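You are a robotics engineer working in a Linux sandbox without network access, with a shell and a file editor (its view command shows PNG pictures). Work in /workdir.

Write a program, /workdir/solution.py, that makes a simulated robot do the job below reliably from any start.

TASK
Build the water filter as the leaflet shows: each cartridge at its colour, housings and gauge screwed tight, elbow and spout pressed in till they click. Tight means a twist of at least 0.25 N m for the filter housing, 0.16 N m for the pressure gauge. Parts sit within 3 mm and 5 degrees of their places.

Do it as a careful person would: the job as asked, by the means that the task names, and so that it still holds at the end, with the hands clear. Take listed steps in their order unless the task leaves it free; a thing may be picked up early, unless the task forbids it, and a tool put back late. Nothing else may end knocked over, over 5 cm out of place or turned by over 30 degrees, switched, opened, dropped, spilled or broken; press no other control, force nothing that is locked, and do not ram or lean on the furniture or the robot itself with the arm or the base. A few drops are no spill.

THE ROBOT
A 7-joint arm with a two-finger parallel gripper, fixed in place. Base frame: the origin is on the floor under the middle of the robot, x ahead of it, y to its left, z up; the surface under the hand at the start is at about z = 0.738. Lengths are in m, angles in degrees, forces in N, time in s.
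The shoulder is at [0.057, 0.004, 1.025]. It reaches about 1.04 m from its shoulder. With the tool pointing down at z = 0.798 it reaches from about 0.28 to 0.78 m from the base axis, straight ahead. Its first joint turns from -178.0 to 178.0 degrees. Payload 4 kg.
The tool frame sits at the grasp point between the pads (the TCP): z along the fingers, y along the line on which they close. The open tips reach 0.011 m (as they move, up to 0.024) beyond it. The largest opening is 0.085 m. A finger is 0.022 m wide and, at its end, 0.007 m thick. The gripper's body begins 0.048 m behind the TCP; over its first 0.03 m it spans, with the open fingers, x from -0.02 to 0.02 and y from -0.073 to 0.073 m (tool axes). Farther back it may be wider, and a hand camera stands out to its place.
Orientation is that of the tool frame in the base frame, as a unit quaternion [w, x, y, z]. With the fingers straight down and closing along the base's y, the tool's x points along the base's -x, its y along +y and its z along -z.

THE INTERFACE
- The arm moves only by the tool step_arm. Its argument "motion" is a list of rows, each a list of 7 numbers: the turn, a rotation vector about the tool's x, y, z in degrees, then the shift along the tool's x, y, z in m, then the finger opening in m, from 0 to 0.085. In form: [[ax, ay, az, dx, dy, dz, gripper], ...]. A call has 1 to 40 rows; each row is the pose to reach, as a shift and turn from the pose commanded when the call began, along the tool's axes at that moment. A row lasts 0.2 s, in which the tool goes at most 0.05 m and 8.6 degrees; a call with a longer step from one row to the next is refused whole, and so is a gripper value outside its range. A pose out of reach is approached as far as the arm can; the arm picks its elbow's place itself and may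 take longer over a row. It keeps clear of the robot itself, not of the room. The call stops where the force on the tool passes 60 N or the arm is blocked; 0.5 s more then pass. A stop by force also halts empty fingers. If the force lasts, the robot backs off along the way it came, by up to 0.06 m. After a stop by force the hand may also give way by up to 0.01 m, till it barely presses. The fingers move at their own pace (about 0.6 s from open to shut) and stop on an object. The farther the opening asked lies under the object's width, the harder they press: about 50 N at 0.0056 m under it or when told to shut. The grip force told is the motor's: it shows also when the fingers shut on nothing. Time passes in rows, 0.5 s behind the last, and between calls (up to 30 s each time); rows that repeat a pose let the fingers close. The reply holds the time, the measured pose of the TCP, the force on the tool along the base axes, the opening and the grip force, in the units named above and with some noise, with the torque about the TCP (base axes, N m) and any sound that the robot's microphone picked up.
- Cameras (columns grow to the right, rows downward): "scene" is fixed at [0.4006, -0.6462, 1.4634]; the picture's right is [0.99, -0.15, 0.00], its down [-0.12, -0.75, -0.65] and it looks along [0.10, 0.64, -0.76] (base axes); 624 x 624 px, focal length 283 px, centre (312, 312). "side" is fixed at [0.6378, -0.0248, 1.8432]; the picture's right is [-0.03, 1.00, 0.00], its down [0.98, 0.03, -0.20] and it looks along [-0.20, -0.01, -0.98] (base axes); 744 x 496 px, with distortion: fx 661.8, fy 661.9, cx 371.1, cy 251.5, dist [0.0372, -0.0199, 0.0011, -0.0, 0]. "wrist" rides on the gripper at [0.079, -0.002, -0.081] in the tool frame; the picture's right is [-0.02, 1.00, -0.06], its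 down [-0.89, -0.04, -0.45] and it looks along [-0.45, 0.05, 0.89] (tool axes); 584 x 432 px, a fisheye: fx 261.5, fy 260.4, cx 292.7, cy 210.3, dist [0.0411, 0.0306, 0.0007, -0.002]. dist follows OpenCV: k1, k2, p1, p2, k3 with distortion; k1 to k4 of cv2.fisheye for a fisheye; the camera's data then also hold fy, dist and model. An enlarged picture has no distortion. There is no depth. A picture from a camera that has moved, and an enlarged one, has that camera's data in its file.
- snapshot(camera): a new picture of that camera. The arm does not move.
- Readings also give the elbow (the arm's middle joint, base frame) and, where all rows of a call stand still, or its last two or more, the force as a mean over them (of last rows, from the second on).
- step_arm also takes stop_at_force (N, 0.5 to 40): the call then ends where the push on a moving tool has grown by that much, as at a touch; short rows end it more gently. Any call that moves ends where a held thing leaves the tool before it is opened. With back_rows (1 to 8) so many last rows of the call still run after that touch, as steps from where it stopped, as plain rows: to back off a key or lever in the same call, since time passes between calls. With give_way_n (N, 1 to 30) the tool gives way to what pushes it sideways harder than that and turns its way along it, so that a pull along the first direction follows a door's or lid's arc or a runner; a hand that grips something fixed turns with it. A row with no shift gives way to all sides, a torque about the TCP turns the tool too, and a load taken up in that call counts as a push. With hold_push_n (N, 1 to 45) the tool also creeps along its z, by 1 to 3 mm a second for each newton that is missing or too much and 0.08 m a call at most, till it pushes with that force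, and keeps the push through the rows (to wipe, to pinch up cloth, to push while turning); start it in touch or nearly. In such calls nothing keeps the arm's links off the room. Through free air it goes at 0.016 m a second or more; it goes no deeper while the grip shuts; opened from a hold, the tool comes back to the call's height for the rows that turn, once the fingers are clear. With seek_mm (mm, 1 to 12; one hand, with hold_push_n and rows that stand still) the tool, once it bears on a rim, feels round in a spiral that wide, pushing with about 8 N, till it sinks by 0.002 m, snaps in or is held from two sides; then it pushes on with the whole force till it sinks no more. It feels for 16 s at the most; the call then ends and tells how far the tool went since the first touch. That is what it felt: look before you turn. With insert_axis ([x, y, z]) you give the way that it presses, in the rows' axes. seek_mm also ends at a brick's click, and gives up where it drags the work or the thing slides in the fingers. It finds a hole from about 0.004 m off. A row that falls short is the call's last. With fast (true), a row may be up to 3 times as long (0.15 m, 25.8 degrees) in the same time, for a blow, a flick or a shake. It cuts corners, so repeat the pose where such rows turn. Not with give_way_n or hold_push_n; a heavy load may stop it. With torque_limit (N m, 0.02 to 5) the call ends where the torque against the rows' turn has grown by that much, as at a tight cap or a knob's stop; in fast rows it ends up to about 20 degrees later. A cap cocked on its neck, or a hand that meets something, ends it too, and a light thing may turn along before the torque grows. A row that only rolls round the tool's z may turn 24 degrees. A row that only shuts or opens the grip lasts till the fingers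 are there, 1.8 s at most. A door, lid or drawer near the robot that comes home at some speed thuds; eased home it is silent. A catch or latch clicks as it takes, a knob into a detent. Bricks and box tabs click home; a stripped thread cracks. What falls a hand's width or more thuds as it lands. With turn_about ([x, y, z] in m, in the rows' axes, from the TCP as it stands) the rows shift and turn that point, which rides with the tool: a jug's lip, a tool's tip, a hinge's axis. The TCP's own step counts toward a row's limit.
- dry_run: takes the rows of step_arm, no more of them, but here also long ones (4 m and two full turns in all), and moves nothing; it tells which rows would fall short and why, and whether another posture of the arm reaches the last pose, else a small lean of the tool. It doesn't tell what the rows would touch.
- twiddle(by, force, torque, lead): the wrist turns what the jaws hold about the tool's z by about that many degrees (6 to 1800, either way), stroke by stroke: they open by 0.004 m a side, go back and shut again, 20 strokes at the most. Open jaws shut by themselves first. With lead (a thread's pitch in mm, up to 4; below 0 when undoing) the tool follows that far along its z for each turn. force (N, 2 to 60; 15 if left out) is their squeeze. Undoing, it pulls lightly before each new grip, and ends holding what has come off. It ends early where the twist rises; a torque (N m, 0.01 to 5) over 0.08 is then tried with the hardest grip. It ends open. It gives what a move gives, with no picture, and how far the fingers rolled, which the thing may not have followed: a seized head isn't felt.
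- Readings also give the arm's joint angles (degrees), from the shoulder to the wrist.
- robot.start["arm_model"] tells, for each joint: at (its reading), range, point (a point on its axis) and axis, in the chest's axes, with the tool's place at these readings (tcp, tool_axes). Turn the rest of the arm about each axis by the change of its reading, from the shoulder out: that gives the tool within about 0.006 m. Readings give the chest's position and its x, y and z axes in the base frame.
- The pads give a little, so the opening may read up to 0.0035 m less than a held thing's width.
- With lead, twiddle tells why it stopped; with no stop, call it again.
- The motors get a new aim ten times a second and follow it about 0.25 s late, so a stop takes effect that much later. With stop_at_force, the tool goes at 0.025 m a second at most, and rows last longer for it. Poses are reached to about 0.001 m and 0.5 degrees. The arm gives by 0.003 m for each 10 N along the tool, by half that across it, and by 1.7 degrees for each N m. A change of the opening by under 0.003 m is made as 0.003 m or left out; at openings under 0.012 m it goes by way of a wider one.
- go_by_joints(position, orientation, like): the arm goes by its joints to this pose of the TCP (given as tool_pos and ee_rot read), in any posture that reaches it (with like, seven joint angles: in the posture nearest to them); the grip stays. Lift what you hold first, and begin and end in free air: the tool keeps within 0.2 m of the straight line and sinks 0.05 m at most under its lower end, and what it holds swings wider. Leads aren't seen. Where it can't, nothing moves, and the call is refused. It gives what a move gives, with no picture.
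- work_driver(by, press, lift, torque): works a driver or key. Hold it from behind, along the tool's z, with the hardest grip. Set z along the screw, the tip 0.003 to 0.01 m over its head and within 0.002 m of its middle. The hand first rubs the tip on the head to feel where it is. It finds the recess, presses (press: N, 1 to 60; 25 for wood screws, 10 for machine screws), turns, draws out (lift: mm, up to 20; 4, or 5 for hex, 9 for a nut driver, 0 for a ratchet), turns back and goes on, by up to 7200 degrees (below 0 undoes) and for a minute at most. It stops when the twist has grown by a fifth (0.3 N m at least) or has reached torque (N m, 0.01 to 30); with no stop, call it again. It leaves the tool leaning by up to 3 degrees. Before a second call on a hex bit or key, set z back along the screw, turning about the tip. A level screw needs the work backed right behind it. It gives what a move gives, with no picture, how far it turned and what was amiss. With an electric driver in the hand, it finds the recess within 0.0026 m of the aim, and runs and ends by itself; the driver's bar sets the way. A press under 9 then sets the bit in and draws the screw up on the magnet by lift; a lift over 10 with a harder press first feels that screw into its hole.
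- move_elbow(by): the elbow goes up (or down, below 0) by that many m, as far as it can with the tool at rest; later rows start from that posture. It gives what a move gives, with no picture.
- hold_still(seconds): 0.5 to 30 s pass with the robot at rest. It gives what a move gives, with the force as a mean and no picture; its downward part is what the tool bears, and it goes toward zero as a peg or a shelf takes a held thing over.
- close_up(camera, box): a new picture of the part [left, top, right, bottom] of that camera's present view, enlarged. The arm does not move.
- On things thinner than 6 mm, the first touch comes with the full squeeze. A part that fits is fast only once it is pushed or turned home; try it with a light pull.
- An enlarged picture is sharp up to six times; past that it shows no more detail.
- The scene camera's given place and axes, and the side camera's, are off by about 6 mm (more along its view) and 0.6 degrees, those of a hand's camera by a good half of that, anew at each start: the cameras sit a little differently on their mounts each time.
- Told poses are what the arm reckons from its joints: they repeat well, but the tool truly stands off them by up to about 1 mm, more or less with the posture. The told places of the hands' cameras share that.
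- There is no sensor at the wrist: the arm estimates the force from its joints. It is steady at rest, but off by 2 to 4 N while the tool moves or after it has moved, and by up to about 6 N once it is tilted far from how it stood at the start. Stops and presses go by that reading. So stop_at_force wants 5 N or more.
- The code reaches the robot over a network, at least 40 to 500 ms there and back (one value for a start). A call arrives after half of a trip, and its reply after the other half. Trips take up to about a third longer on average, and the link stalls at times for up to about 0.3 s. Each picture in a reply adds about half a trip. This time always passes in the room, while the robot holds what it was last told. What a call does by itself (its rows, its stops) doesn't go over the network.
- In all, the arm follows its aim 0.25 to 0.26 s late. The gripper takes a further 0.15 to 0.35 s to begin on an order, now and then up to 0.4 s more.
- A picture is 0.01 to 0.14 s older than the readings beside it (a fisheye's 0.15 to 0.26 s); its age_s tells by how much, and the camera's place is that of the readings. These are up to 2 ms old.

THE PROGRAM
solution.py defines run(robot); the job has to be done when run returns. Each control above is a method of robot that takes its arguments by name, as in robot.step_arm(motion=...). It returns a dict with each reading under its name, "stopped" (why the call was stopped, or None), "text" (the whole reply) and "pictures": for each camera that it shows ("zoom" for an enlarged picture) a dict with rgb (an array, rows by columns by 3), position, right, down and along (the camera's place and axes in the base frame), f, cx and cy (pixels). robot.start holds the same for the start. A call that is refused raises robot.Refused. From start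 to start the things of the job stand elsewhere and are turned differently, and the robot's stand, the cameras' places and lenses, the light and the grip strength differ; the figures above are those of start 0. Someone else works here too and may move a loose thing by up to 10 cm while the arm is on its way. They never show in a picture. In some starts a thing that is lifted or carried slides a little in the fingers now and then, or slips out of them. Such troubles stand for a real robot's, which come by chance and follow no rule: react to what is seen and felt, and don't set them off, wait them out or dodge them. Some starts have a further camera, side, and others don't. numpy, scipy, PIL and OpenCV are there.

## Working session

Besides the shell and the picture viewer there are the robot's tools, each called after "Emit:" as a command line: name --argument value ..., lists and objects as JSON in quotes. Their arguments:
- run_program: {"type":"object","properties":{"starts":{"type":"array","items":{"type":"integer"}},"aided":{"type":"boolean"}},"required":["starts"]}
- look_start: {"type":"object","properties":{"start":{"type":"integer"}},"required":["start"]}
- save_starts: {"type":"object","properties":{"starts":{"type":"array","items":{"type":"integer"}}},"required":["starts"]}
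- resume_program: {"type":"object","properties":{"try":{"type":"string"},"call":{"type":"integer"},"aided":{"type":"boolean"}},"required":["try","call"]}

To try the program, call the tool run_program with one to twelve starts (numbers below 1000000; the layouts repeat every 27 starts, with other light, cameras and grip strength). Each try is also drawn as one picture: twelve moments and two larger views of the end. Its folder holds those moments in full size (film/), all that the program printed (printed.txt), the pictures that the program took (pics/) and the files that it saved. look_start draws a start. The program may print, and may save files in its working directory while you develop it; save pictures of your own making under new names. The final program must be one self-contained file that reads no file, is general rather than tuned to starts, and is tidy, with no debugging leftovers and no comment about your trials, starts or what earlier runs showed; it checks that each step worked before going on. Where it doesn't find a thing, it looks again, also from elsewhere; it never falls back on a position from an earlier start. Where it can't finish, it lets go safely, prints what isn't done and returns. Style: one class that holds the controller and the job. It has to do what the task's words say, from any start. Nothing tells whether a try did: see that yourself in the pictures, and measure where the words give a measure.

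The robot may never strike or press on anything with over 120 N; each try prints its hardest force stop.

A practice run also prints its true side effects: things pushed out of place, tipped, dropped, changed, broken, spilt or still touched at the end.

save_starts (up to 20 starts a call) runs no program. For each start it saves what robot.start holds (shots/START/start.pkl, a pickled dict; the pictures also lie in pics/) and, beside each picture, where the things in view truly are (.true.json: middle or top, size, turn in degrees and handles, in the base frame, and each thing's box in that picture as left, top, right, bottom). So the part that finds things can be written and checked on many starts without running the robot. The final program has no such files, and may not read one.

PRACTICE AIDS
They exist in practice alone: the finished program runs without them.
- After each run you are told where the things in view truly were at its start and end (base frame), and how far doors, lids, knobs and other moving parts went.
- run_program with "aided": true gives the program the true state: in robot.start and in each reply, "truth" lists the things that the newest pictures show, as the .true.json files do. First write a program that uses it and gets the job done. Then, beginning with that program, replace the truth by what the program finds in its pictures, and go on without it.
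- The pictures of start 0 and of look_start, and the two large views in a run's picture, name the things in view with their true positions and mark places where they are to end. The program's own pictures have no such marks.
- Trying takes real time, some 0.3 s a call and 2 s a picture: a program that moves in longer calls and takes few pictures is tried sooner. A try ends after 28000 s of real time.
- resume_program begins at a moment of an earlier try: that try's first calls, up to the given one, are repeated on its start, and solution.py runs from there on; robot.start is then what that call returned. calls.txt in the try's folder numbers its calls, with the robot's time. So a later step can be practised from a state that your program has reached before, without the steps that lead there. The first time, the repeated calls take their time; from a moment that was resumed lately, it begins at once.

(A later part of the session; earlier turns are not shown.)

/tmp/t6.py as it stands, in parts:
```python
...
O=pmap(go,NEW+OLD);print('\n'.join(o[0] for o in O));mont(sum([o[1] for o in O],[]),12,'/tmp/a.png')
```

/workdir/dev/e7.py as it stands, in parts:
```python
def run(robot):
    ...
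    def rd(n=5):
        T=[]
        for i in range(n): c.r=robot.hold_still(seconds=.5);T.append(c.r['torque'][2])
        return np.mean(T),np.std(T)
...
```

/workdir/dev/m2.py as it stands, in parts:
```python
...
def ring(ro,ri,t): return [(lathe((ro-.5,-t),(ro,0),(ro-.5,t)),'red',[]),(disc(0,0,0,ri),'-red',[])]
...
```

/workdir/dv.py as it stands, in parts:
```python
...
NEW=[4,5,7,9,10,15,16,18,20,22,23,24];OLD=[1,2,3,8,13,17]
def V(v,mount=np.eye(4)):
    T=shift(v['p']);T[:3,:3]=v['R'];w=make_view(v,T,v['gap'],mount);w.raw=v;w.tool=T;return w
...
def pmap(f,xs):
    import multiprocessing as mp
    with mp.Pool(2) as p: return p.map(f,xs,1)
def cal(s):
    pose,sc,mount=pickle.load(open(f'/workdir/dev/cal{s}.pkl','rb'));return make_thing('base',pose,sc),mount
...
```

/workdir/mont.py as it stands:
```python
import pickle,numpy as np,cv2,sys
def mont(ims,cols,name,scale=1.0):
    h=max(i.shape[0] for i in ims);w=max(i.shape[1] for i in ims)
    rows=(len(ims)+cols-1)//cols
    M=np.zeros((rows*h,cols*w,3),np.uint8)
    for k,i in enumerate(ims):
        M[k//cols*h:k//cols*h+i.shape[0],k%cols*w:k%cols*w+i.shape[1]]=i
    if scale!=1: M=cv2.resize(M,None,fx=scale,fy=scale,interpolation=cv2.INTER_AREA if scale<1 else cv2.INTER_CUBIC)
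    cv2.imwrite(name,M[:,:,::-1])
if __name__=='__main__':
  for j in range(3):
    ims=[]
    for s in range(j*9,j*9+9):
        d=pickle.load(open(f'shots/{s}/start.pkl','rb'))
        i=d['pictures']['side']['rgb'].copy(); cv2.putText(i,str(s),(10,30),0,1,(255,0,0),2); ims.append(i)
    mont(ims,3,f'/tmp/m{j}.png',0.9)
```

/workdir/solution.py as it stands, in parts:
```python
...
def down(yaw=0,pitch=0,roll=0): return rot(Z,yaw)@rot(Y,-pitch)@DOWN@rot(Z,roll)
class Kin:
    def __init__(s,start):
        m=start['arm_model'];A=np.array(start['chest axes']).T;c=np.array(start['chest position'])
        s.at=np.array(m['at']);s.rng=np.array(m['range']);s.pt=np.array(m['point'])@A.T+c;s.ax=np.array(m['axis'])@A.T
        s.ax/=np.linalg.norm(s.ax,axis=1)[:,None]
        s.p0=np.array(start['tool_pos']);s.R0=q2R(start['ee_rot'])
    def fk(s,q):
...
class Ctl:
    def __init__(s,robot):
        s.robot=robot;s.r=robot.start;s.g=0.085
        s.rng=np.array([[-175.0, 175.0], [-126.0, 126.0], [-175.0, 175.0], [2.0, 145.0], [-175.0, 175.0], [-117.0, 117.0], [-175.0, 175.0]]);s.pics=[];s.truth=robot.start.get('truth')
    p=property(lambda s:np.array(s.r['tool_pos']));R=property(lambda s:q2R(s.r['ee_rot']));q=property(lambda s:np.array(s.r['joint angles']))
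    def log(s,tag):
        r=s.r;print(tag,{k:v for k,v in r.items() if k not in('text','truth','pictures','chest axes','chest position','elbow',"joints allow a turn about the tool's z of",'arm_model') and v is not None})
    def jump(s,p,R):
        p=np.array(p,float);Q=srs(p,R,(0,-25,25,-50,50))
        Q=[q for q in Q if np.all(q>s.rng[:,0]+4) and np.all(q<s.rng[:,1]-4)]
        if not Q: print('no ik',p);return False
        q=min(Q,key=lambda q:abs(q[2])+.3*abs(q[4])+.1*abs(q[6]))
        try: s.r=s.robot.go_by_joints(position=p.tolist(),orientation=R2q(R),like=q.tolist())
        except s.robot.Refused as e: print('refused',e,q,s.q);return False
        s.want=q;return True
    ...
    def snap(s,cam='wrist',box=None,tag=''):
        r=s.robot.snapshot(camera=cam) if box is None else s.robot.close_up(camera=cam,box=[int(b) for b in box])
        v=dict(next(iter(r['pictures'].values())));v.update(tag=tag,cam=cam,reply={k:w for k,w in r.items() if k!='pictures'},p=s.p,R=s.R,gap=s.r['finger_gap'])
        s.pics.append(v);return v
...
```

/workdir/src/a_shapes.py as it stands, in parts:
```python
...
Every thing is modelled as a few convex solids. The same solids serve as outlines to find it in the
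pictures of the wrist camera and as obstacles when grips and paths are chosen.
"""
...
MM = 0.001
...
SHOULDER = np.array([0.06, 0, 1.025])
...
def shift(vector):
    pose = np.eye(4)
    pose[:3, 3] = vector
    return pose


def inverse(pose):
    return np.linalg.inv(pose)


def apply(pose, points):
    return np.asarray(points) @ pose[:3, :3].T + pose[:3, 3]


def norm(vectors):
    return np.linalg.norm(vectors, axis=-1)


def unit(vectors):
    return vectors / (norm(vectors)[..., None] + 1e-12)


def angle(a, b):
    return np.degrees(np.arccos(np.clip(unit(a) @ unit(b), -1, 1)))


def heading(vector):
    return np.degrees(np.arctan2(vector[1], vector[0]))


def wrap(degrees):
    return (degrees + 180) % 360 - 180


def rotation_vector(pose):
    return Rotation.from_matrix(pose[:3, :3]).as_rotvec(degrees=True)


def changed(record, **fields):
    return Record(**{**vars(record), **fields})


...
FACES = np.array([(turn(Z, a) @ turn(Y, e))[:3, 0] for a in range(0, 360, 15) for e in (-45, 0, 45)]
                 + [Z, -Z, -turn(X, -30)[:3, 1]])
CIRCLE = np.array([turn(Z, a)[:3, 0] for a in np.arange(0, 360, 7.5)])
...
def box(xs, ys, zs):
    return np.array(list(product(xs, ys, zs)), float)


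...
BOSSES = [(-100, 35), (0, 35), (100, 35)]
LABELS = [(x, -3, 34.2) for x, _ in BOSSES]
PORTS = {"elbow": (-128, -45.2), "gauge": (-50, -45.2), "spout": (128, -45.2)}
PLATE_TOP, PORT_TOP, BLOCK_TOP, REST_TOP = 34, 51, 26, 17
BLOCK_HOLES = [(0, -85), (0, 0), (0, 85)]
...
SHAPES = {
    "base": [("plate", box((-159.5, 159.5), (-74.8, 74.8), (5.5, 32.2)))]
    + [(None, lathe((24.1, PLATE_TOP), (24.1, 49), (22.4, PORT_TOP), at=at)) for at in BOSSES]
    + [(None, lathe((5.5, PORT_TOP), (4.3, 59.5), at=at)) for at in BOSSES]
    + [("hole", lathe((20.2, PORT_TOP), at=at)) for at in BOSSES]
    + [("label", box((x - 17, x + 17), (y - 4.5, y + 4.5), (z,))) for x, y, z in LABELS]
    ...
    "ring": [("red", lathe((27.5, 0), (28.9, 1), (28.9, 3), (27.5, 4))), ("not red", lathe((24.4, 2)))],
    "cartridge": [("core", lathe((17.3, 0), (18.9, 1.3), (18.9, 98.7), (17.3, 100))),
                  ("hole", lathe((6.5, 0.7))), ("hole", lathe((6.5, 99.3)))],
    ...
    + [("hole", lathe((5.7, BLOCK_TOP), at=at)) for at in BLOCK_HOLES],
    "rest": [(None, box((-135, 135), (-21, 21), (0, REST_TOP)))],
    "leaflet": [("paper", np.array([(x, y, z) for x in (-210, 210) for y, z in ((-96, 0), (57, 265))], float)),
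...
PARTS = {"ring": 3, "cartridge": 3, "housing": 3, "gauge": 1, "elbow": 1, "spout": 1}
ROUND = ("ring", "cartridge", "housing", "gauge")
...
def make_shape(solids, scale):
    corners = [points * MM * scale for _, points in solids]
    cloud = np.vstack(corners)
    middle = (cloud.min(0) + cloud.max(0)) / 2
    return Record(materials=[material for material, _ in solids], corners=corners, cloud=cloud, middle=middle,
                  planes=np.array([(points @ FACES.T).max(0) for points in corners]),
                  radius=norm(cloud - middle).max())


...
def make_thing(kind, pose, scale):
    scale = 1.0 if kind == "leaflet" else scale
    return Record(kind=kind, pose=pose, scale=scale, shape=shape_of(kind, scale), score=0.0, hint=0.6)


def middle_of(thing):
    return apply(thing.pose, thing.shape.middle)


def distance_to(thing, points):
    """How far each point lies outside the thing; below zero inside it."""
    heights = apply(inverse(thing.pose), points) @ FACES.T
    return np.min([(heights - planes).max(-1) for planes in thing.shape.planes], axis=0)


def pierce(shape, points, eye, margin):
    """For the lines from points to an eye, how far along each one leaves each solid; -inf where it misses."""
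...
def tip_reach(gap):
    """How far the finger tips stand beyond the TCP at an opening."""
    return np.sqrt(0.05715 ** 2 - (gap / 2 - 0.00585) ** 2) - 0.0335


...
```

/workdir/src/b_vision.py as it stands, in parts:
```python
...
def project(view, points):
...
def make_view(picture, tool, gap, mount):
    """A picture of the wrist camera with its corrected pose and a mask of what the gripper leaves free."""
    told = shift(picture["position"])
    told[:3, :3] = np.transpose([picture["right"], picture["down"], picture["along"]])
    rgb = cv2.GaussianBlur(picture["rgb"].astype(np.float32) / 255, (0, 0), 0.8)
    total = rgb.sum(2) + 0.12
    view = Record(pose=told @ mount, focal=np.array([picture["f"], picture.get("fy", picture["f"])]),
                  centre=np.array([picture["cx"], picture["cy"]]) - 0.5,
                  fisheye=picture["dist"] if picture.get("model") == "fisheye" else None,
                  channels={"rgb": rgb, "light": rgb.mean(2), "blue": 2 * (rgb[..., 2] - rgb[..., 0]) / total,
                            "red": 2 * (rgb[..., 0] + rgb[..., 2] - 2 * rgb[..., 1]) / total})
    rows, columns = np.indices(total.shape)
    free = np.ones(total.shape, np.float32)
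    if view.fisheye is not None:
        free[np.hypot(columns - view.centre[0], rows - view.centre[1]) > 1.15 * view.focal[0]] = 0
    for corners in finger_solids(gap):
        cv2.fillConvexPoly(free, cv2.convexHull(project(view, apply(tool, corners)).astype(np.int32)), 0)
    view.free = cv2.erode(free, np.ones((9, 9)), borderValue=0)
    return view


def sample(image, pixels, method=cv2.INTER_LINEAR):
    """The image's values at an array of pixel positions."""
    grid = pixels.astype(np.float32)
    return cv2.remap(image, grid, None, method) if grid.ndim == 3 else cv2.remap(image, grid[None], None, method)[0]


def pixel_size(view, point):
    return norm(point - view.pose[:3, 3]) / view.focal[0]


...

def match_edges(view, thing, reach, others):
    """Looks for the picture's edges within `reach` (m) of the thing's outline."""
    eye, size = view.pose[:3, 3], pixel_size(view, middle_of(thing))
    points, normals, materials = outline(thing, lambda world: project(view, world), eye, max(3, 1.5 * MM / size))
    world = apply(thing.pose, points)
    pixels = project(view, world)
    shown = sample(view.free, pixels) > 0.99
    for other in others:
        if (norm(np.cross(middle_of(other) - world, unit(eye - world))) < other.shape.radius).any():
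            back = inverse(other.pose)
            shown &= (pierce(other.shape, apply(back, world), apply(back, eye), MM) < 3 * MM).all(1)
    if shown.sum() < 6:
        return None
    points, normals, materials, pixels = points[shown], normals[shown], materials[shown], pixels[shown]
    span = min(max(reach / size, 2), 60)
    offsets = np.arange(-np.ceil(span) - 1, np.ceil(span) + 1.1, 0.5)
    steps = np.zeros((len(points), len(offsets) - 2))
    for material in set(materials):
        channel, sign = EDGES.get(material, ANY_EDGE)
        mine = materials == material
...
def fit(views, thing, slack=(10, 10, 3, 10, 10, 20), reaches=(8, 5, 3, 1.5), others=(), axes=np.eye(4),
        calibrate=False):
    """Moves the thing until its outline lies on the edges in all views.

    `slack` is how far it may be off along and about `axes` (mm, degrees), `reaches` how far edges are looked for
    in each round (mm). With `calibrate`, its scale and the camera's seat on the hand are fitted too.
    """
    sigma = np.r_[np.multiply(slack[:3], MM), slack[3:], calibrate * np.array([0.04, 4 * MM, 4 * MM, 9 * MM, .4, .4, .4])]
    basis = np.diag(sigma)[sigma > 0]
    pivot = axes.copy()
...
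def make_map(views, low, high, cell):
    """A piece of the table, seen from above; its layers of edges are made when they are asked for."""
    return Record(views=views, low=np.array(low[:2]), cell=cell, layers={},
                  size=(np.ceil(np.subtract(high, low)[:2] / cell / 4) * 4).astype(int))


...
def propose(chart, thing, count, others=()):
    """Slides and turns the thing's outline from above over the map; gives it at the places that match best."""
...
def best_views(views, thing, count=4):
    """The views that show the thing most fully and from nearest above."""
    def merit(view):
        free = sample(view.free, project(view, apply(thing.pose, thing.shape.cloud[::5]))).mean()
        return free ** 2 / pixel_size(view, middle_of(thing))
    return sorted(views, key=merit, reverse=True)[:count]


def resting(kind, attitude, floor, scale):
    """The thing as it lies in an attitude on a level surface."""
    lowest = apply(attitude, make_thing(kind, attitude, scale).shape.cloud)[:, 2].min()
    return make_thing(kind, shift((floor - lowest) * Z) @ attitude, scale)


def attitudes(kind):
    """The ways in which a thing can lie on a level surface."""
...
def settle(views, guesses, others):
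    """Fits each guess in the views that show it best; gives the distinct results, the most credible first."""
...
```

View /tmp/a.png

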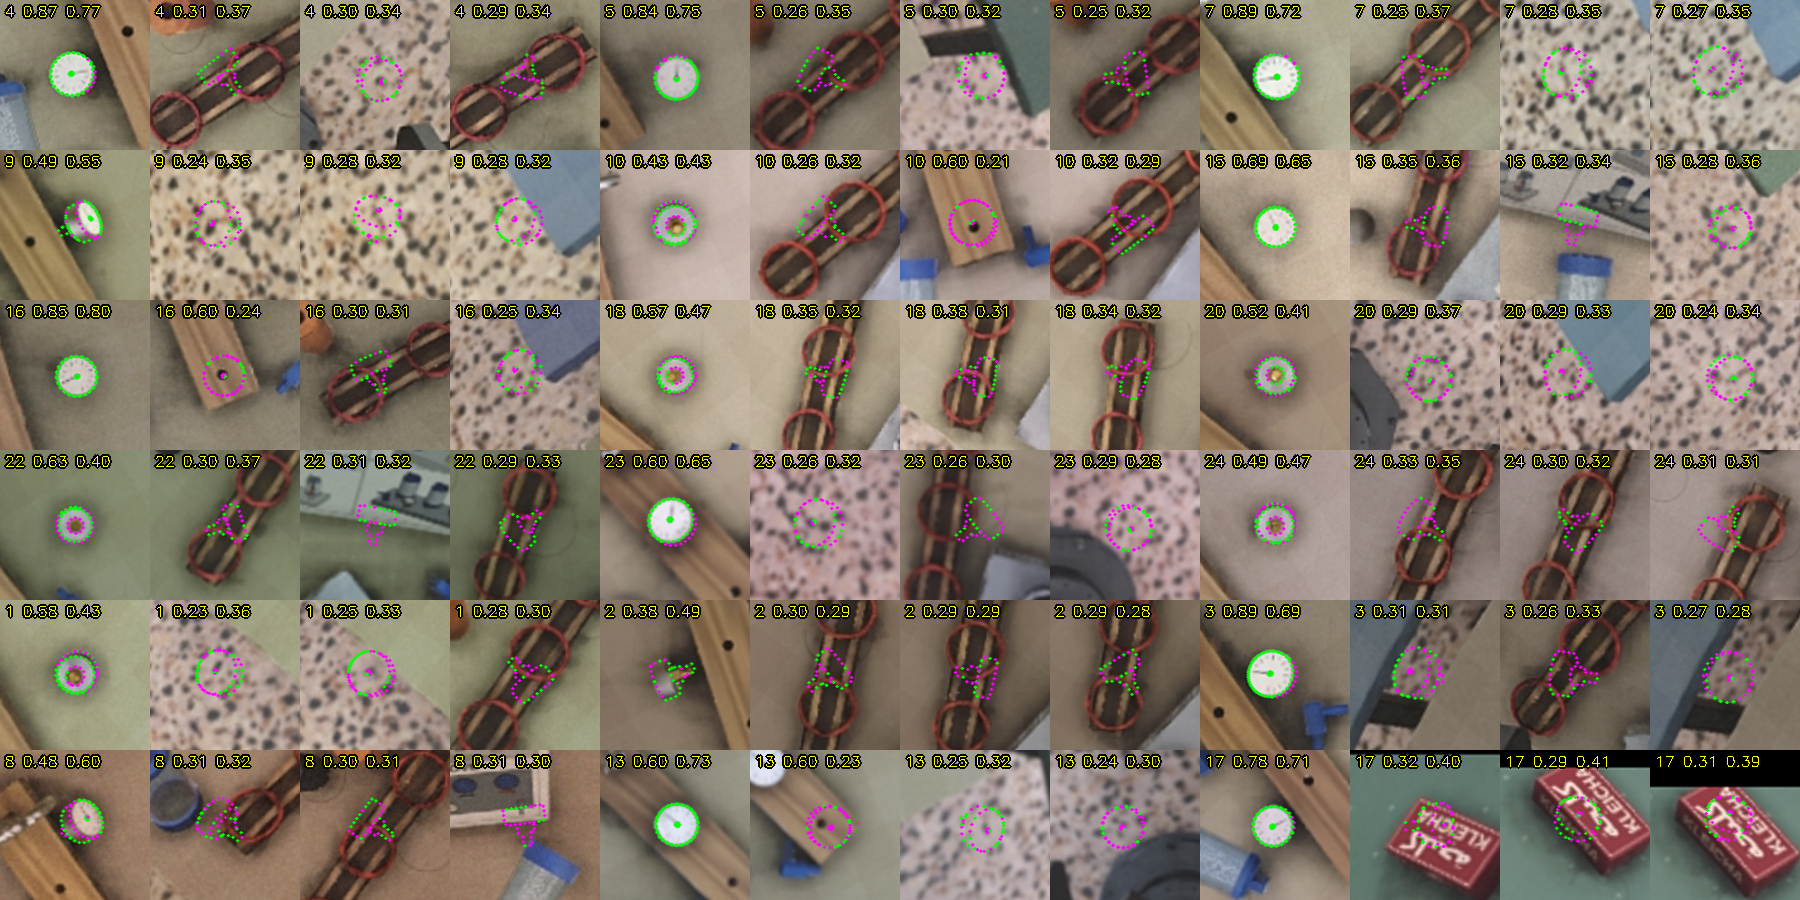

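```bash
cd /workdir && python - <<'E'
s=open('/workdir/src/a_shapes.py').read()
s=s.replace('''    middle = (cloud.min(0) + cloud.max(0)) / 2
    return Record(materials=[material for material, _ in solids], corners=corners, cloud=cloud, middle=middle,
                  planes=np.array([(points @ FACES.T).max(0) for points in corners]),
                  radius=norm(cloud - middle).max())''','''    middle = (cloud.min(0) + cloud.max(0)) / 2
    skin = [np.linspace(*np.split(points[::4 if len(points) > 8 else 1], 2), 6).reshape(-1, 3) for points in corners]
    return Record(materials=[material for material, _ in solids], corners=corners, cloud=cloud, skin=np.vstack(skin),
                  planes=np.array([(points @ FACES.T).max(0) for points in corners]),
                  middle=middle, half=cloud.max(0) - middle, radius=norm(cloud - middle).max())''')
s=s.replace('"rest": [(None, box((-135, 135), (-21, 21), (0, REST_TOP)))]','"rest": [(None, box((-135, 135), (-21, 21), (0, REST_TOP - 2)))]')
open('/workdir/src/a_shapes.py','w').write(s)
E
cat >> src/b_vision.py <<'E'


def colour_at(views, points):
    """How warm and how light the pictures are at these points, measured against each picture as a whole."""
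    def in_view(view):
        pixels = project(view, points)
        blue, light = (np.median(sample(view.channels[channel], pixels)) for channel in ("blue", "light"))
        return 2 * blue, np.log((light + 0.02) / np.median(view.channels["light"][view.free > 0]))
    return np.median([in_view(view) for view in views], axis=0)
E
cat > src/c_plan.py <<'E'


# ---------------------------------------------------------------------------------------------- reaching

UPPER_ARM, FOREARM, WRIST_TO_TCP = 0.4208, 0.3144, 0.3097
JOINT_LIMITS = np.array([(-170, 170), (-10, 120), (-170, 170), (14, 140), (-166, 166), (-112, 112), (-166, 166)])
HAND_DOWN = turn(Y, 180)
ROOMY = 0.03

# Grips, in the part's frame and in mm: the hand's lean from the part's axis (degrees), the height of the contact
# on that axis, how far the tips reach past it, the width there, and the hand's bearings about the axis if not any.
GRIPS = {
    "ring": [(0, 2, 1.2, 7, None)],
    "cartridge": [(lean, 85, 9, 37, None) for lean in (0, 15, 30, 45, 60, 75, 90)],
    "housing": [(0, 105, 12, 53.6, None)] + [(lean, 92, 10, 53.6, None) for lean in (20, 35, 45, 60, 75, 90)],
    "gauge": [(0, 31.5, 5, 40, None)] + [(lean, 31.5, 7, 40, None) for lean in (15, 30, 45, 60, 75, 90)]
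    + [(lean, 26, 8, 40, None) for lean in (120, 135, 150)] + [(180, 31.5, 5, 40, None)],
    "elbow": [(lean, 33, 8, 17.5, (-12, 0, 12, 168, 180, 192)) for lean in (0, 15, 30)]
    + [(45, 11, 0, 17.5, None), (60, 14.5, 2.5, 17.5, None), (75, 16.5, 4.5, 17.5, None), (90, 16.5, 6, 17.5, None)],
    "spout": [(0, 124, 11, 9, (-90, 90)), (25, 124, 9, 9, (-90, 90)), (50, 95, 8, 9, None),
              (45, 38, 0, 18, None), (60, 40, 3, 18, None), (90, 42, 6, 18, None)],
}


def tool_pose(joints):
    a, b, c, d, e, f, g = joints
    return (shift(SHOULDER) @ turn(Z, a) @ turn(Y, b) @ turn(Z, -c) @ shift(UPPER_ARM * Z) @ turn(Y, d) @ turn(Z, -e)
            @ shift(FOREARM * Z) @ turn(Y, f) @ turn(Z, 180 - g) @ shift(WRIST_TO_TCP * Z))


def postures(tool):
    """Joint angles, with the elbow up or nearly so, that put the tool at a pose."""
    wrist = apply(tool, -WRIST_TO_TCP * Z) - SHOULDER
    span, along = norm(wrist), unit(wrist)
    if not 0.2 < span < UPPER_ARM + FOREARM:
        return []
    foot = (span ** 2 + UPPER_ARM ** 2 - FOREARM ** 2) / (2 * span)
    rise = np.sqrt(UPPER_ARM ** 2 - foot ** 2) * unit(Z - along * along[2])
    found = []
    for swivel in (0, -25, 25):
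        elbow = foot * along + apply(turn(along, swivel), rise)
        a, b, d = heading(elbow), angle(elbow, Z), angle(elbow, wrist - elbow)
        upper = turn(Z, a) @ turn(Y, b)
        c = heading(upper[:3, :3].T @ (wrist - elbow))
        hand = (upper @ turn(Z, c) @ turn(Y, d))[:3, :3].T @ tool[:3, :3]
        found += [(a, b, -c, d, -heading(side * hand[:, 2]), side * angle(hand[:, 2], Z), heading(side * hand[2]))
                  for side in (1, -1)]
    return [joints for joints in np.array(found) if np.all((JOINT_LIMITS[:, 0] < joints) & (joints < JOINT_LIMITS[:, 1]))]


def strain(joints):
    """How awkward a posture is: elbow swung aside, wrist twisted, joints near their limits."""
    margins = abs(JOINT_LIMITS - joints[:, None]).min(1)
    return abs(joints) @ (0, 0, 0.015, 0, 0.003, 0, 0.002) + np.exp(-margins / 8).sum()


def follow(joints, poses):
    """The postures that carry on from one through nearby poses, as far as there are any."""
    chain = [joints]
    for pose in poses:
        nearest = min(postures(pose), key=lambda other: norm(other - chain[-1]), default=None)
        if nearest is None or abs(nearest - chain[-1]).max() > 45:
            break
        chain.append(nearest)
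    return chain[1:]


def easiest_posture(poses):
    """The posture at the first pose from which the others are reached most easily, and its strain."""
    chains = [[joints, *follow(joints, poses[1:])] for joints in postures(poses[0])]
    return min(((chain[0], max(map(strain, chain))) for chain in chains if len(chain) == len(poses)),
               key=lambda option: option[1], default=(None, np.inf))


def raised(joints, height):
    """A posture like this one with the tool higher up, drawn in where the arm is too short."""
    tool = shift(height * Z) @ tool_pose(joints)
    wrist = apply(tool, -WRIST_TO_TCP * Z) - SHOULDER
    tool = shift(-unit(wrist * (1, 1, 0)) * 1.2 * max(0, norm(wrist) - 0.725)) @ tool
    return min(postures(tool), key=lambda other: norm(other - joints), default=joints) if height else joints


def hops(start, end):
    """Cuts a move by the joints into pieces in which the tool neither dips nor swings wide."""
    track = np.array([tool_pose(joints)[:3, 3] for joints in np.linspace(start, end, 9)])
    dip = track[[0, -1], 2].min() - track[:, 2].min()
    if dip < 0.02 and norm(track - np.linspace(track[0], track[-1], 9)).max() < 0.13:
        return [end]
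    return hops(start, (start + end) / 2) + hops((start + end) / 2, end)


def pad_points(gap):
    """Points on both finger pads, in the tool frame."""
    ys = [side * (gap / 2 / MM + depth) for side in (1, -1) for depth in (0, 7.5)]
    return box((-11, -5.5, 0, 5.5, 11), ys, tip_reach(gap) / MM - np.arange(0, 38, 6)) * MM


def hand_spheres(gap, camera):
    """The hand, its camera and the wrist as rows of x, y, z and radius in the tool frame."""
    half, tip = gap / 2 / MM, tip_reach(gap) / MM
    joint = (half + 26, tip - 50)
    links = [(8, np.linspace((half + 6, tip - 34), joint, 3)), (8, np.linspace(joint, (61, -75), 5)),
             (8, np.linspace((62, -85), (35, -90), 3)), (14, np.linspace((half + 8, tip - 46), (13, -80), 4))]
    fingers = [(front * x, side * y, z, 8) for x, line in links for y, z in line for front in (1, -1) for side in (1, -1)]
    body = [(0, 15, -78, 24), (0, -15, -78, 24), (0, 0, -112, 44), (0, 0, -140, 46), (0, 0, -310, 60),
            *[(0, 0, z, 52) for z in range(-175, -300, -30)], *[(68, y, -147, 24) for y in (-30, 0, 30)],
            (55, 0, -110, 22), (*camera / MM, 30)]
    return np.vstack([np.pad(pad_points(gap), ((0, 0), (0, 1))), np.array(fingers + body) * MM])


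def clearances(spheres, poses, obstacles, table):
    """The least distance of the spheres, at each pose (columns), from the table and each obstacle (rows)."""
    points = np.array([apply(pose, spheres[:, :3]) for pose in poses])
    radii = np.broadcast_to(spheres[:, 3], points.shape[:2])
    rows = [(points[..., 2] - radii - table).min(1)]
    for thing in obstacles:
        room = (abs(apply(inverse(thing.pose), points) - thing.shape.middle) - thing.shape.half).max(-1) - radii
        near = room < ROOMY
        if near.any():
            room[near] = distance_to(thing, points[near]) - radii[near]
        rows.append(room.min(1))
    return np.minimum(rows, ROOMY)


def crowding(spheres, poses, obstacles, table):
    """A cost that grows as the spheres come near things and is infinite where they touch."""
    room = clearances(spheres, poses, obstacles, table).min(1)
    return np.inf if room.min() < 0.3 * MM else 2 * np.exp(-room[1:] / 0.005).sum()


def grips_on(part, table):
    """All ways to take the part, each with the tool's pose in the part's frame."""
    upward = heading(part.pose[2, :3])
    for lean, height, past, width, bearings in GRIPS[part.kind]:
        width *= MM * part.scale
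        contact = shift(np.array([0, 25.5 * (part.kind == "ring"), height]) * MM * part.scale)
        for bearing, roll in product(bearings or upward + np.arange(0, 360, 15), (0, 180)):
            local = turn(Z, bearing) @ contact @ turn(Y, lean) @ HAND_DOWN @ turn(Z, roll)
            local = local @ shift((past * MM - tip_reach(width)) * Z)
            tool = part.pose @ local
            if tool[2, 2] < -0.2 and abs(tool[2, 1]) < 0.2 + 0.3 * (part.kind == "ring"):
                too_deep = max(0, table + 0.8 * MM - apply(tool, pad_points(width))[:, 2].min()) / -tool[2, 2]
                if too_deep < 2.5 * MM:
                    yield Record(local=local @ shift(-too_deep * Z), width=width, lean=lean, roll=roll)


def slant(tool):
    """A cost for the tool's lean from straight down."""
    return (angle(tool[:3, 2], -Z) / 60) ** 2
E
cat > src/d_job.py <<'E'


# ---------------------------------------------------------------------------------------------- the job

# Heights of a part's foot over the table, in nominal mm: where it first comes to rest in its seat, and when home.
SEATED = {"ring": (34, 34), "cartridge": (34, 34), "housing": (49.7, 37.2), "gauge": (44.3, 39.7),
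          "elbow": (37.6, 35.5), "spout": (35.1, 33.1)}
STEMS = {"gauge": 13, "elbow": 15.5, "spout": 18}
TWIST = {"housing": 0.5, "gauge": 0.3}
STAND_OFF = 0.045
SEEN = 0.42


class FilterBuilder:
    """Controls the arm and builds the filter. A step that goes wrong raises RuntimeError and is begun anew."""

    def __init__(self, robot):
        self.robot = robot
        self.reading = robot.start
        self.opening = 0.085
        self.mount = np.eye(4)
        self.lens = make_view(robot.start["pictures"]["wrist"], self.tool, self.gap, self.mount)
        self.camera = inverse(self.tool) @ self.lens.pose
        self.table = 0.738
        self.base = None
        self.things = []
        self.held = None
        self.mirages = []
        self.table_area = None
        self.seats = [Record(kind=kind, at=at, part=None, colour=None) for kind in PARTS
                      for at in ([PORTS[kind]] if kind in PORTS else sorted(BOSSES, key=lambda at: abs(at[0])))]

    # ------------------------------------------------------------------ the arm

    @property
    def tool(self):
        pose = shift(self.reading["tool_pos"])
        pose[:3, :3] = Rotation.from_quat(np.roll(self.reading["ee_rot"], -1)).as_matrix()
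        return pose

    @property
    def joints(self):
        return np.array(self.reading["joint angles"])

    @property
    def gap(self):
        return self.reading["finger_gap"]

    def step(self, rows, **options):
        """Runs rows of turn and shift at the present opening; tells whether they were stopped."""
        self.reading = self.robot.step_arm(motion=[[*map(float, row), float(self.opening)] for row in rows], **options)
        self.check_load()
        return self.reading["stopped"] is not None

    def check_load(self):
        if self.held and self.gap < 0.4 * self.held.width:
            kind, self.held = self.held.kind, None
            raise RuntimeError(f"the {kind} slipped out of the fingers")

    def pause(self):
        self.reading = self.robot.hold_still(seconds=0.5)
        self.check_load()

    def set_fingers(self, opening):
        self.opening = min(opening, 0.085)
        self.step([np.zeros(6)])

    def way_to(self, target):
        step = inverse(self.tool) @ target
        return np.r_[rotation_vector(step), step[:3, 3]]

    def move(self, target, pace=0.02):
        """Goes straight to a pose."""
        way = self.way_to(target)
        count = int(max(norm(way[:3]) / 8, norm(way[3:]) / pace)) + 1
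        if self.step(np.linspace(0, way, count + 1)[1:]):
            raise RuntimeError(f"a move was stopped: {self.reading['stopped']}")

    def align(self, target):
        """Goes straight to a pose and corrects what is left over."""
        for _ in range(3):
            way = self.way_to(target)
            if norm(way[:3]) > 0.3 or norm(way[3:]) > 0.3 * MM:
                self.move(target)

    def feel(self, target):
        """Goes straight to a pose, the last bit slowly; tells whether a touch stopped it."""
        way = self.way_to(target)
        length = norm(way[3:])
        left = np.r_[np.arange(0, 6 * MM, MM), np.arange(6 * MM, 0.17, 5 * MM)]
        return self.step(np.outer(1 - left[left < length][::-1] / length, way), stop_at_force=8)

    def swing(self, joints, retries=2):
        """Goes to a posture by the joints, in halves where that is refused."""
        pose = tool_pose(joints)
        orientation = np.roll(Rotation.from_matrix(pose[:3, :3]).as_quat(), 1)
        try:
            self.reading = self.robot.go_by_joints(position=pose[:3, 3].tolist(), orientation=orientation.tolist(),
                                                   like=joints.tolist())
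        except self.robot.Refused:
            if not retries:
                raise
            self.swing((self.joints + joints) / 2, retries - 1)
            self.swing(joints, retries - 1)
        self.check_load()
        if self.reading["stopped"]:
            raise RuntimeError(f"a move was stopped: {self.reading['stopped']}")

    def obstacles(self, but=None):
        return [thing for thing in (self.base, *self.things) if thing and thing is not but]

    def hand(self, gap):
        return hand_spheres(gap, self.camera[:3, 3])

    def loaded_hand(self):
        load = [np.pad(apply(self.held.pose, self.held.shape.skin), ((0, 0), (0, 1)))] if self.held else []
        return np.vstack([self.hand(self.gap), *load])

    def travel(self, goal):
        """Goes to a posture over the lowest path that keeps hand and load clear of everything."""
        spheres, start = self.loaded_hand(), self.joints
        ends = [tool_pose(start), tool_pose(goal)]
        end_room = clearances(spheres, ends, self.obstacles(), self.table).min(0) - 2 * MM

        @lru_cache(maxsize=None)
        def is_clear(first, last):
            count = int(max(abs(np.subtract(last, first)) * (3, 3, 2, 2, 1.5, 1.5, 0.5)) / 4) + 2
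            poses = [tool_pose(joints) for joints in np.linspace(first, last, count)]
            needed = [min(0.025, *(room + 0.1 * norm(pose[:3, 3] - end[:3, 3]) for room, end in zip(end_room, ends)))
                      for pose in poses]
            return np.all(clearances(spheres, poses, self.obstacles(), self.table).min(0) >= needed)

        for lift, drop in sorted(product((0, 0.05, 0.1, 0.16, 0.23, 0.32), repeat=2), key=sum):
            path = [tuple(joints) for joints in (start, raised(start, lift), raised(goal, drop), goal)]
            legs = [leg for leg in zip(path, path[1:]) if leg[0] != leg[1]]
            if all(is_clear(*leg) for leg in legs):
                for leg in legs:
                    for joints in hops(*np.array(leg)):
                        self.swing(joints)
                return
        raise RuntimeError("there is no clear path")

    # ------------------------------------------------------------------ looking

    def picture(self, points=None):
        """A view from where the hand is: all of it, or enlarged round some points."""
        self.pause()
        if points is None:
            reply = self.robot.snapshot(camera="wrist")
        else:
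            lens = changed(self.lens, pose=self.tool @ self.camera @ self.mount)
            size, scale = np.array(lens.free.shape[::-1]), pixel_size(lens, points.mean(0))
            pixels = project(lens, points).clip(0, size)
            half = np.clip(max(np.ptp(pixels, axis=0).max() / 2 + 0.02 / scale, 0.055 / scale), 48, 190)
            centre = np.clip((pixels.min(0) + pixels.max(0)) / 2, half, size - half)
            reply = self.robot.close_up(camera="wrist", box=np.r_[centre - half, centre + half].astype(int).tolist())
        return make_view(next(iter(reply["pictures"].values())), self.tool, self.gap, self.mount)

    def viewpoint(self, target, bearing, lean, distance, roll=0):
        """The tool's pose that looks at a point past the fingers; the bearing counts from straight outward."""
        sight = turn(Z, heading(target - SHOULDER)) @ turn(turn(Z, bearing)[:3, 1], -lean) @ turn(Z, 180 + roll) @ HAND_DOWN
        return shift(target) @ sight @ shift(-distance * Z) @ turn(Y, 10) @ shift(-self.camera[:3, 3])

    def look_round(self, thing, count=2):
        """Enlarged views of a thing from clearly different sides, where least hides it."""
        target, others, views = middle_of(thing), self.obstacles(but=thing), []
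        points = apply(thing.pose, thing.shape.skin)
        options = []
        for bearing, lean, distance in product(range(0, 360, 45), (18, 35, 48), (0.26, 0.36)):
            tool = self.viewpoint(target, bearing, lean, distance)
            joints, cost = easiest_posture([tool])
            if cost < np.inf and clearances(self.loaded_hand(), [tool], [thing, *others], self.table).min() >= ROOMY:
                eye = apply(tool, self.camera[:3, 3])
                cost += 4 * np.mean(is_hidden(points[::7], eye, others)) + 5 * distance + lean / 60
                options.append((cost, joints, eye))
        for _ in range(count):
            if options:
                _, joints, eye = min(options, key=lambda option: option[0] + abs(option[1] - self.joints).max() / 150)
                self.travel(joints)
                views.append(self.picture(points))
                options = [option for option in options if angle(option[2] - target, eye - target) > 32]
        return views

    def sweep(self, radius, lean, bearings):
        """Wide views from high over the table, along an arc round the shoulder."""
        views = []
        for bearing in bearings:
            tool = (shift((*SHOULDER[:2], self.table + 0.45)) @ turn(Z, bearing) @ shift(radius * X) @ turn(Y, -lean)
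                    @ turn(X, 180) @ shift(-self.camera[:3, 3]))
            joints, cost = easiest_posture([tool])
            if cost < np.inf:
                self.travel(joints)
                views.append(self.picture())
        return views

    def find_base(self, offset):
        """Finds the base, looking from further places if need be; gives the views."""
        views = []
        for radius, bearings in ((0.55, (40, 5, -30)), (0.66, (-20, 20, 60)), (0.42, (60, 20, -20))):
            views += self.sweep(radius, 15, np.add(bearings, offset))
            chart = make_map(views, (0.1, -0.6), (1.0, 0.8), 0.006)
            models = [self.base] if self.base else [make_thing("base", shift(self.table * Z), scale)
                                                    for scale in (0.92, 0.95, 0.98, 1.01, 1.04, 1.07)]
            fits = [fit(views, guess, (10, 10, 8, 0.3, 0.3, 5), (12, 8, 6, 4, 3, 2), calibrate=not self.base)
                    for model in models for guess in propose(chart, model, 2)]
            best = max(fits, key=lambda base: base.score, default=None)
            if best and best.score > 0.5:
                self.base = best
                return views
        raise RuntimeError("the base isn't in sight")

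    def calibrate(self, views):
        """Measures the kit's scale, the table's height and the camera's seat on the empty base."""
        self.base = fit(views, self.base, (10, 10, 10, 0.1, 0.1, 3), (12, 8, 6, 4, 2, 1.5, 1), calibrate=True)
        self.table = self.base.pose[2, 3]
        self.mount = self.mount @ self.base.mount
        for view in views:
            view.pose = view.pose @ self.base.mount

    def study_base(self, wide_views):
        """Calibrates on close views of the base and reads the colour of each cartridge's place."""
        views = []
        for stand in ((0, 28, 0.42, 0), (70, 30, 0.3, -20), (0, 5, 0.28, -100), (0, 12, 0.36, 150), (-70, 30, 0.3, 30)):
            tool = self.viewpoint(middle_of(self.base), *stand)
            joints, cost = easiest_posture([tool])
            if cost < np.inf and clearances(self.hand(self.gap), [tool], self.obstacles(), self.table).min() >= ROOMY:
                self.travel(joints)
                views.append(self.picture(apply(self.base.pose, self.base.shape.cloud)))
        self.calibrate(views + wide_views)
        for seat in self.open_seats("cartridge"):
            label = box((-10, 0, 10), (-2, 2), (0,)) + LABELS[BOSSES.index(seat.at)]
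            seat.colour = colour_at(views, apply(self.base.pose, label * MM * self.base.scale))

    def survey(self, attempt):
        """Looks over the whole table, from other places at each attempt, and finds all that is on it."""
        self.set_fingers(0.085)
        offset = (0, 8, -8, 4, -4)[attempt % 5]
        views = self.find_base(offset)
        bearing = heading(middle_of(self.base) - SHOULDER) + offset
        views += self.sweep(0.70, 22, bearing + np.array([-45, -25, -5, 15, 35]))
        views += self.sweep(0.42, 15, bearing + np.array([40, 10, -20, -50]))
        if self.table_area is None:
            self.calibrate(views)
            self.take_stock(views, ("leaflet",))
            self.study_base(views)
        self.take_stock(views, ("leaflet", "block", "housing", "cartridge", "ring", "elbow", "spout", "gauge"))
        if self.table_area is None:
            corners = np.vstack([apply(thing.pose, thing.shape.cloud) for thing in self.obstacles()])
            self.table_area = cv2.convexHull(corners[:, :2].astype(np.float32))

    def take_stock(self, views, kinds):
        """Finds, of each kind, as many things as aren't mounted yet."""
        charts = {cell: make_map(views, (0.05, -0.7), (1.15, 0.95), cell) for cell in (0.003, 0.006)}
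        self.things = self.things_of("rest")
        for kind in kinds:
            count = len(self.open_seats(kind)) if kind in PARTS else 1
            if count:
                chart = charts[0.006 if kind == "leaflet" else 0.003]
                guesses = self.guesses(kind, chart, 8, self.obstacles())
                for guess, (mirage_kind, place) in product(guesses, self.mirages):
                    guess.hint *= 0.5 if mirage_kind == kind and norm(middle_of(guess) - place) < 0.02 else 1
                self.things += settle(views, guesses, self.obstacles())[:count]
            if kind == "ring":
                self.note_rest()

    def note_rest(self):
        """The seal rest lies under the row of rings."""
        spots = np.array([middle_of(ring) for ring in self.things_of("ring") if ring.pose[2, 3] > self.table + 0.01])
        if len(spots) == PARTS["ring"] and not self.things_of("rest"):
            along = np.linalg.svd(spots - spots.mean(0))[2][0]
            pose = shift((*spots.mean(0)[:2], self.table)) @ turn(Z, heading(along))
            self.things.append(make_thing("rest", pose, self.base.scale))

    def things_of(self, kind):
        return [thing for thing in self.things if thing.kind == kind]

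    def open_seats(self, kind):
        return [seat for seat in self.seats if seat.kind == kind and not seat.part]

    def spot_on(self, holder, at, height):
        """The upright pose at nominal coordinates on the base or the block."""
        return holder.pose @ shift(np.array([*at, height]) * MM * holder.scale)

    def guesses(self, kind, chart, count, others):
        """Where a thing of this kind may be: on the table, on top of something, or in a hole or its seat."""
        scale = self.base.scale
        found = [guess for attitude in attitudes(kind)
                 for guess in propose(chart, resting(kind, attitude, self.table, scale), count, others)]
        if kind == "ring":
            found += propose(chart, resting(kind, np.eye(4), self.table + REST_TOP * MM * scale, scale), count)
        holes = [self.spot_on(block, at, BLOCK_TOP - STEMS[kind])
                 for block in self.things_of("block") for at in BLOCK_HOLES if kind in STEMS]
        if kind == next(seat.kind for seat in self.seats if not seat.part):
            holes += [self.spot_on(self.base, seat.at, z) for seat in self.open_seats(kind) for z in set(SEATED[kind])]
            for holder, attitude in product([self.base, *self.things_of("block")], attitudes(kind)):
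                top = self.table + (PLATE_TOP if holder is self.base else BLOCK_TOP) * MM * scale
                found += [guess for guess in propose(chart, resting(kind, attitude, top, scale), 2 * count, others)
                          if distance_to(holder, (*middle_of(guess)[:2], top - 0.01)) < 0.01]
        low, high = chart.low, chart.low + chart.size * chart.cell
        return found + [make_thing(kind, hole @ turn(Z, yaw) @ turn(X, 3 * (kind == "spout")), scale)
                        for hole in holes if np.all((low < hole[:2, 3]) & (hole[:2, 3] < high))
                        for yaw in range(0, 360, 360 if kind in ROUND else 15)]

    def examine(self, part):
        """Measures a loose part anew from two sides."""
        views, others, middle = self.look_round(part), self.obstacles(but=part), middle_of(part)
        guesses = [part]
        if views:
            guesses += self.guesses(part.kind, make_map(views, middle - 0.11, middle + 0.11, 0.002), 3, others)
        found = settle(views, [guess for guess in guesses if norm(middle_of(guess) - middle) < 0.035], others)
        if found:
            part.pose, part.score = found[0].pose, found[0].score
        if not found or not self.refit(views, part, (3, 3, 2, 3, 3, 5)):
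            self.mirages.append((part.kind, middle))
            raise RuntimeError(f"the {part.kind} isn't where it was seen")

    def refit(self, views, thing, slack, reaches=(5, 3, 2, 1.5)):
        """Corrects a thing's pose by the views, if they show it near there."""
        others = self.obstacles(but=thing) + ([self.load()] if self.held else [])
        fitted = fit(views, thing, slack, reaches, others)
        if fitted.score > SEEN:
            thing.pose = fitted.pose
        return fitted.score > SEEN

    def glance(self, part, slack):
        """Checks and corrects a part's pose by one view from where the hand is."""
        return self.refit([self.picture(apply(part.pose, part.shape.skin))], part, slack)

    def load(self):
        """The held part, posed in the room."""
        return changed(self.held, pose=self.tool @ self.held.pose)

    def measure_load(self):
        """Sees how the held part sits between the fingers."""
        load = self.load()
        views = [self.picture(apply(load.pose, load.shape.skin))]
        best = fit(views, load, (1, 0.5, 1, 0.5, 2, 2), (3, 2, 1.5, 1), axes=self.tool)
        if best.score < 0.65:
            for slide, swivel in product((0 * Z, 5 * MM * Z, -5 * MM * Z @ self.tool[:3, :3]), (0, -12, 12, -30, 30)):
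                pads = self.tool @ shift(0.012 * Z)
                guess = changed(load, pose=pads @ shift(slide) @ turn(Y, swivel) @ inverse(pads) @ load.pose)
                slid = fit(views, guess, (4, 0.5, 4, 1, 10, 5), (7, 5, 3, 2, 1.5, 1), axes=self.tool)
                best = changed(slid, score=slid.score - 0.05) if slid.score - 0.05 > best.score else best
        if best.score > 0.3:
            self.held.pose = inverse(self.tool) @ best.pose

    # ------------------------------------------------------------------ choosing grips and places

    def free_spots(self):
        """A few places on the table with much room round them."""
        spots = np.array([(x, y, self.table + 0.015) for x in np.arange(0.2, 0.8, 0.02) for y in np.arange(-0.6, 0.8, 0.02)
                          if cv2.pointPolygonTest(self.table_area, (x, y), True) > 0.04])
        room = np.min([distance_to(thing, spots) for thing in self.obstacles()], axis=0)
        merit = np.minimum(room, 0.13) - 0.3 * abs(norm((spots - SHOULDER)[:, :2]) - 0.58)
        chosen = []
        for index in np.argsort(-merit):
            if all(norm(spots[index] - other) > 0.12 for other, _ in chosen) and len(chosen) < 3:
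                chosen.append((spots[index], room[index]))
        return chosen

    def seat_berth(self, seat):
        """A berth says where a part is put down, how high a rim stands there, and from how high it is lowered."""
        rim = self.spot_on(self.base, seat.at, PORT_TOP)[2, 3]
        above = SEATED["cartridge"][0] + 115 if seat.kind == "housing" else PORT_TOP + 28
        return Record(pose=self.spot_on(self.base, seat.at, SEATED[seat.kind][0]), rim=rim, cost=0, seat=seat,
                      hover=self.spot_on(self.base, seat.at, above)[2, 3])

    def side_berths(self, part):
        """Places where a part can wait for a better grip."""
        berths = []
        for block, at in product(self.things_of("block"), BLOCK_HOLES if part.kind in STEMS else ()):
            mouth = self.spot_on(block, at, BLOCK_TOP)[:3, 3]
            if all(distance_to(other, mouth + 0.015 * Z) > 0.03 for other in self.obstacles(but=block)):
                berths.append(Record(pose=self.spot_on(block, at, BLOCK_TOP - STEMS[part.kind]), rim=mouth[2],
                                     hover=mouth[2] + 0.028, cost=5, seat=None))
        for (spot, room), attitude in product(self.free_spots(), attitudes(part.kind)):
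            upright = attitude[2, 2] > 0.9
            if room > part.shape.radius + 0.005 and attitude[2, 2] > -0.9 and not (upright and part.kind in STEMS):
                for yaw in (0,) if upright else (-40, 0, 40):
                    inward = turn(Z, heading(SHOULDER - spot) + yaw - heading(attitude[:, 2]))
                    lying = resting(part.kind, inward @ attitude, self.table, part.scale)
                    pose = shift((spot - middle_of(lying)) * (1, 1, 0)) @ lying.pose
                    berths.append(Record(pose=pose, rim=self.table, hover=pose[2, 3] + 0.03, seat=None,
                                         cost=8 - 3 * attitude[2, 2]))
        return berths

    def tool_at(self, berth, local, width, bearing):
        """The tool's poses over a berth and in it, where the part sinks until it or the fingers come to rest."""
        tool = berth.pose @ turn(Z, bearing - heading(local[:, 1])) @ local
        short = max(0, berth.rim + 1.2 * MM - apply(tool, pad_points(width))[:, 2].min())
        return shift((berth.hover - berth.pose[2, 3]) * Z) @ tool, shift(short * Z) @ tool

    def plan_put(self, part, local, width, berths):
        """The cheapest way to put down a part on which the tool has the pose `local`."""
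        options, best = [], Record(cost=np.inf)
        for berth, bearing in product(berths, range(0, 360, 15)):
            over, tool = self.tool_at(berth, local, width, bearing)
            spin = abs(wrap(bearing - heading(local[:, 1]))) * (part.kind not in ROUND)
            allowed = 10 if berth.pose[2, 2] < 0.9 else 90 if part.kind == "spout" else 180
            if tool[2, 2] < 0.1 and abs(tool[2, 1]) < 0.2 and spin <= allowed:
                options.append(Record(cost=berth.cost + slant(tool) + spin / 150, berth=berth, bearing=bearing,
                                      poses=[over, (over + tool) / 2, tool, tool @ shift(-STAND_OFF * Z)]))
        spheres = self.hand(width + 0.01)
        for option in sorted(options, key=lambda option: option.cost):
            if option.cost < best.cost:
                option.joints, effort = easiest_posture(option.poses)
                option.cost += effort
            if option.cost < best.cost:
                option.cost += crowding(spheres, option.poses, self.obstacles(but=part), self.table)
            if option.cost < best.cost:
                best = option
        return best

    def plan_take(self, part, grip):
        """Adds to a grip the tool's pose, the opening, the posture to come from and the cost."""
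        grip.tool = part.pose @ grip.local
        way_in = [grip.tool @ shift(-back * Z) for back in (STAND_OFF, 0.025, 0.012, 0)]
        grip.joints, grip.cost = easiest_posture([way_in[0], grip.tool, shift(0.03 * Z) @ grip.tool])
        if grip.cost < np.inf:
            others = self.obstacles(but=part)
            cost, grip.opening = min((crowding(self.hand(grip.width + spare), way_in, others, self.table) + extra,
                                      grip.width + spare) for spare, extra in ((0.014, 0), (0.007, 0.7)))
            grip.cost += cost + slant(grip.tool)
            if part.kind != "ring" and clearances(self.hand(grip.opening), way_in, [part], 0).min() < -0.5 * MM:
                grip.cost = np.inf
        return grip

    def plan_transfer(self, part, berths):
        """The cheapest grip by which a part can be both taken and put down in one of the berths."""
        best, tried = Record(cost=np.inf), set()
        for grip in sorted((self.plan_take(part, grip) for grip in grips_on(part, self.table)), key=lambda g: g.cost):
            family = (grip.lean, grip.roll) if part.kind in ROUND else id(grip)
            if grip.cost < best.cost and family not in tried:
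                tried.add(family)
                grip.cost += self.plan_put(part, grip.local, grip.width, berths).cost
                best = grip if grip.cost < best.cost else best
        return best

    def plan_twist(self, part, turns):
        """The grip from above that turns a seated part farthest toward one of the given turns (degrees, upward axis)."""
        options = []
        for grip in grips_on(part, self.table):
            if grip.lean <= (0 if part.kind in ROUND else 30) and self.plan_take(part, grip).cost < np.inf:
                for wanted in turns:
                    angles = np.linspace(0, wanted, int(abs(wanted) / 10) + 2)
                    poses = [part.pose @ turn(Z, degrees) @ shift(-4 * MM * Z) @ grip.local for degrees in angles]
                    room = clearances(self.hand(grip.opening), poses, self.obstacles(but=part), self.table).min(0)
                    count = min(len(follow(grip.joints, poses)), np.argmin(np.r_[room, 0] > MM))
                    if count > 1:
                        reached = angles[count - 1]
                        effort = strain(follow(grip.joints, poses[:count])[-1])
                        options.append(changed(grip, turn=reached, cost=grip.cost + effort + abs(wanted - reached) / 10
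                                               + 3 * (reached != wanted) + abs(wanted) / 180))
        if not options:
            raise RuntimeError(f"there is no room to turn the {part.kind}")
        return min(options, key=lambda option: option.cost)

    # ------------------------------------------------------------------ handling

    def reach_for(self, part, grip):
        """Brings the open fingers round a part, checking on the way that it is still there."""
        self.set_fingers(max(grip.opening, 0.03))
        self.travel(grip.joints)
        before = part.pose
        if not self.glance(part, (3, 3, 0.7, 1, 1, 3)):
            raise RuntimeError(f"the {part.kind} has moved")
        if part.kind in ROUND:
            part.pose = part.pose @ turn(Z, -rotation_vector(inverse(before) @ part.pose)[2])
        tool = part.pose @ grip.local
        self.opening = grip.opening
        self.move(tool @ shift(-(STAND_OFF - 5 * MM) * Z))
        if part.kind == "ring":
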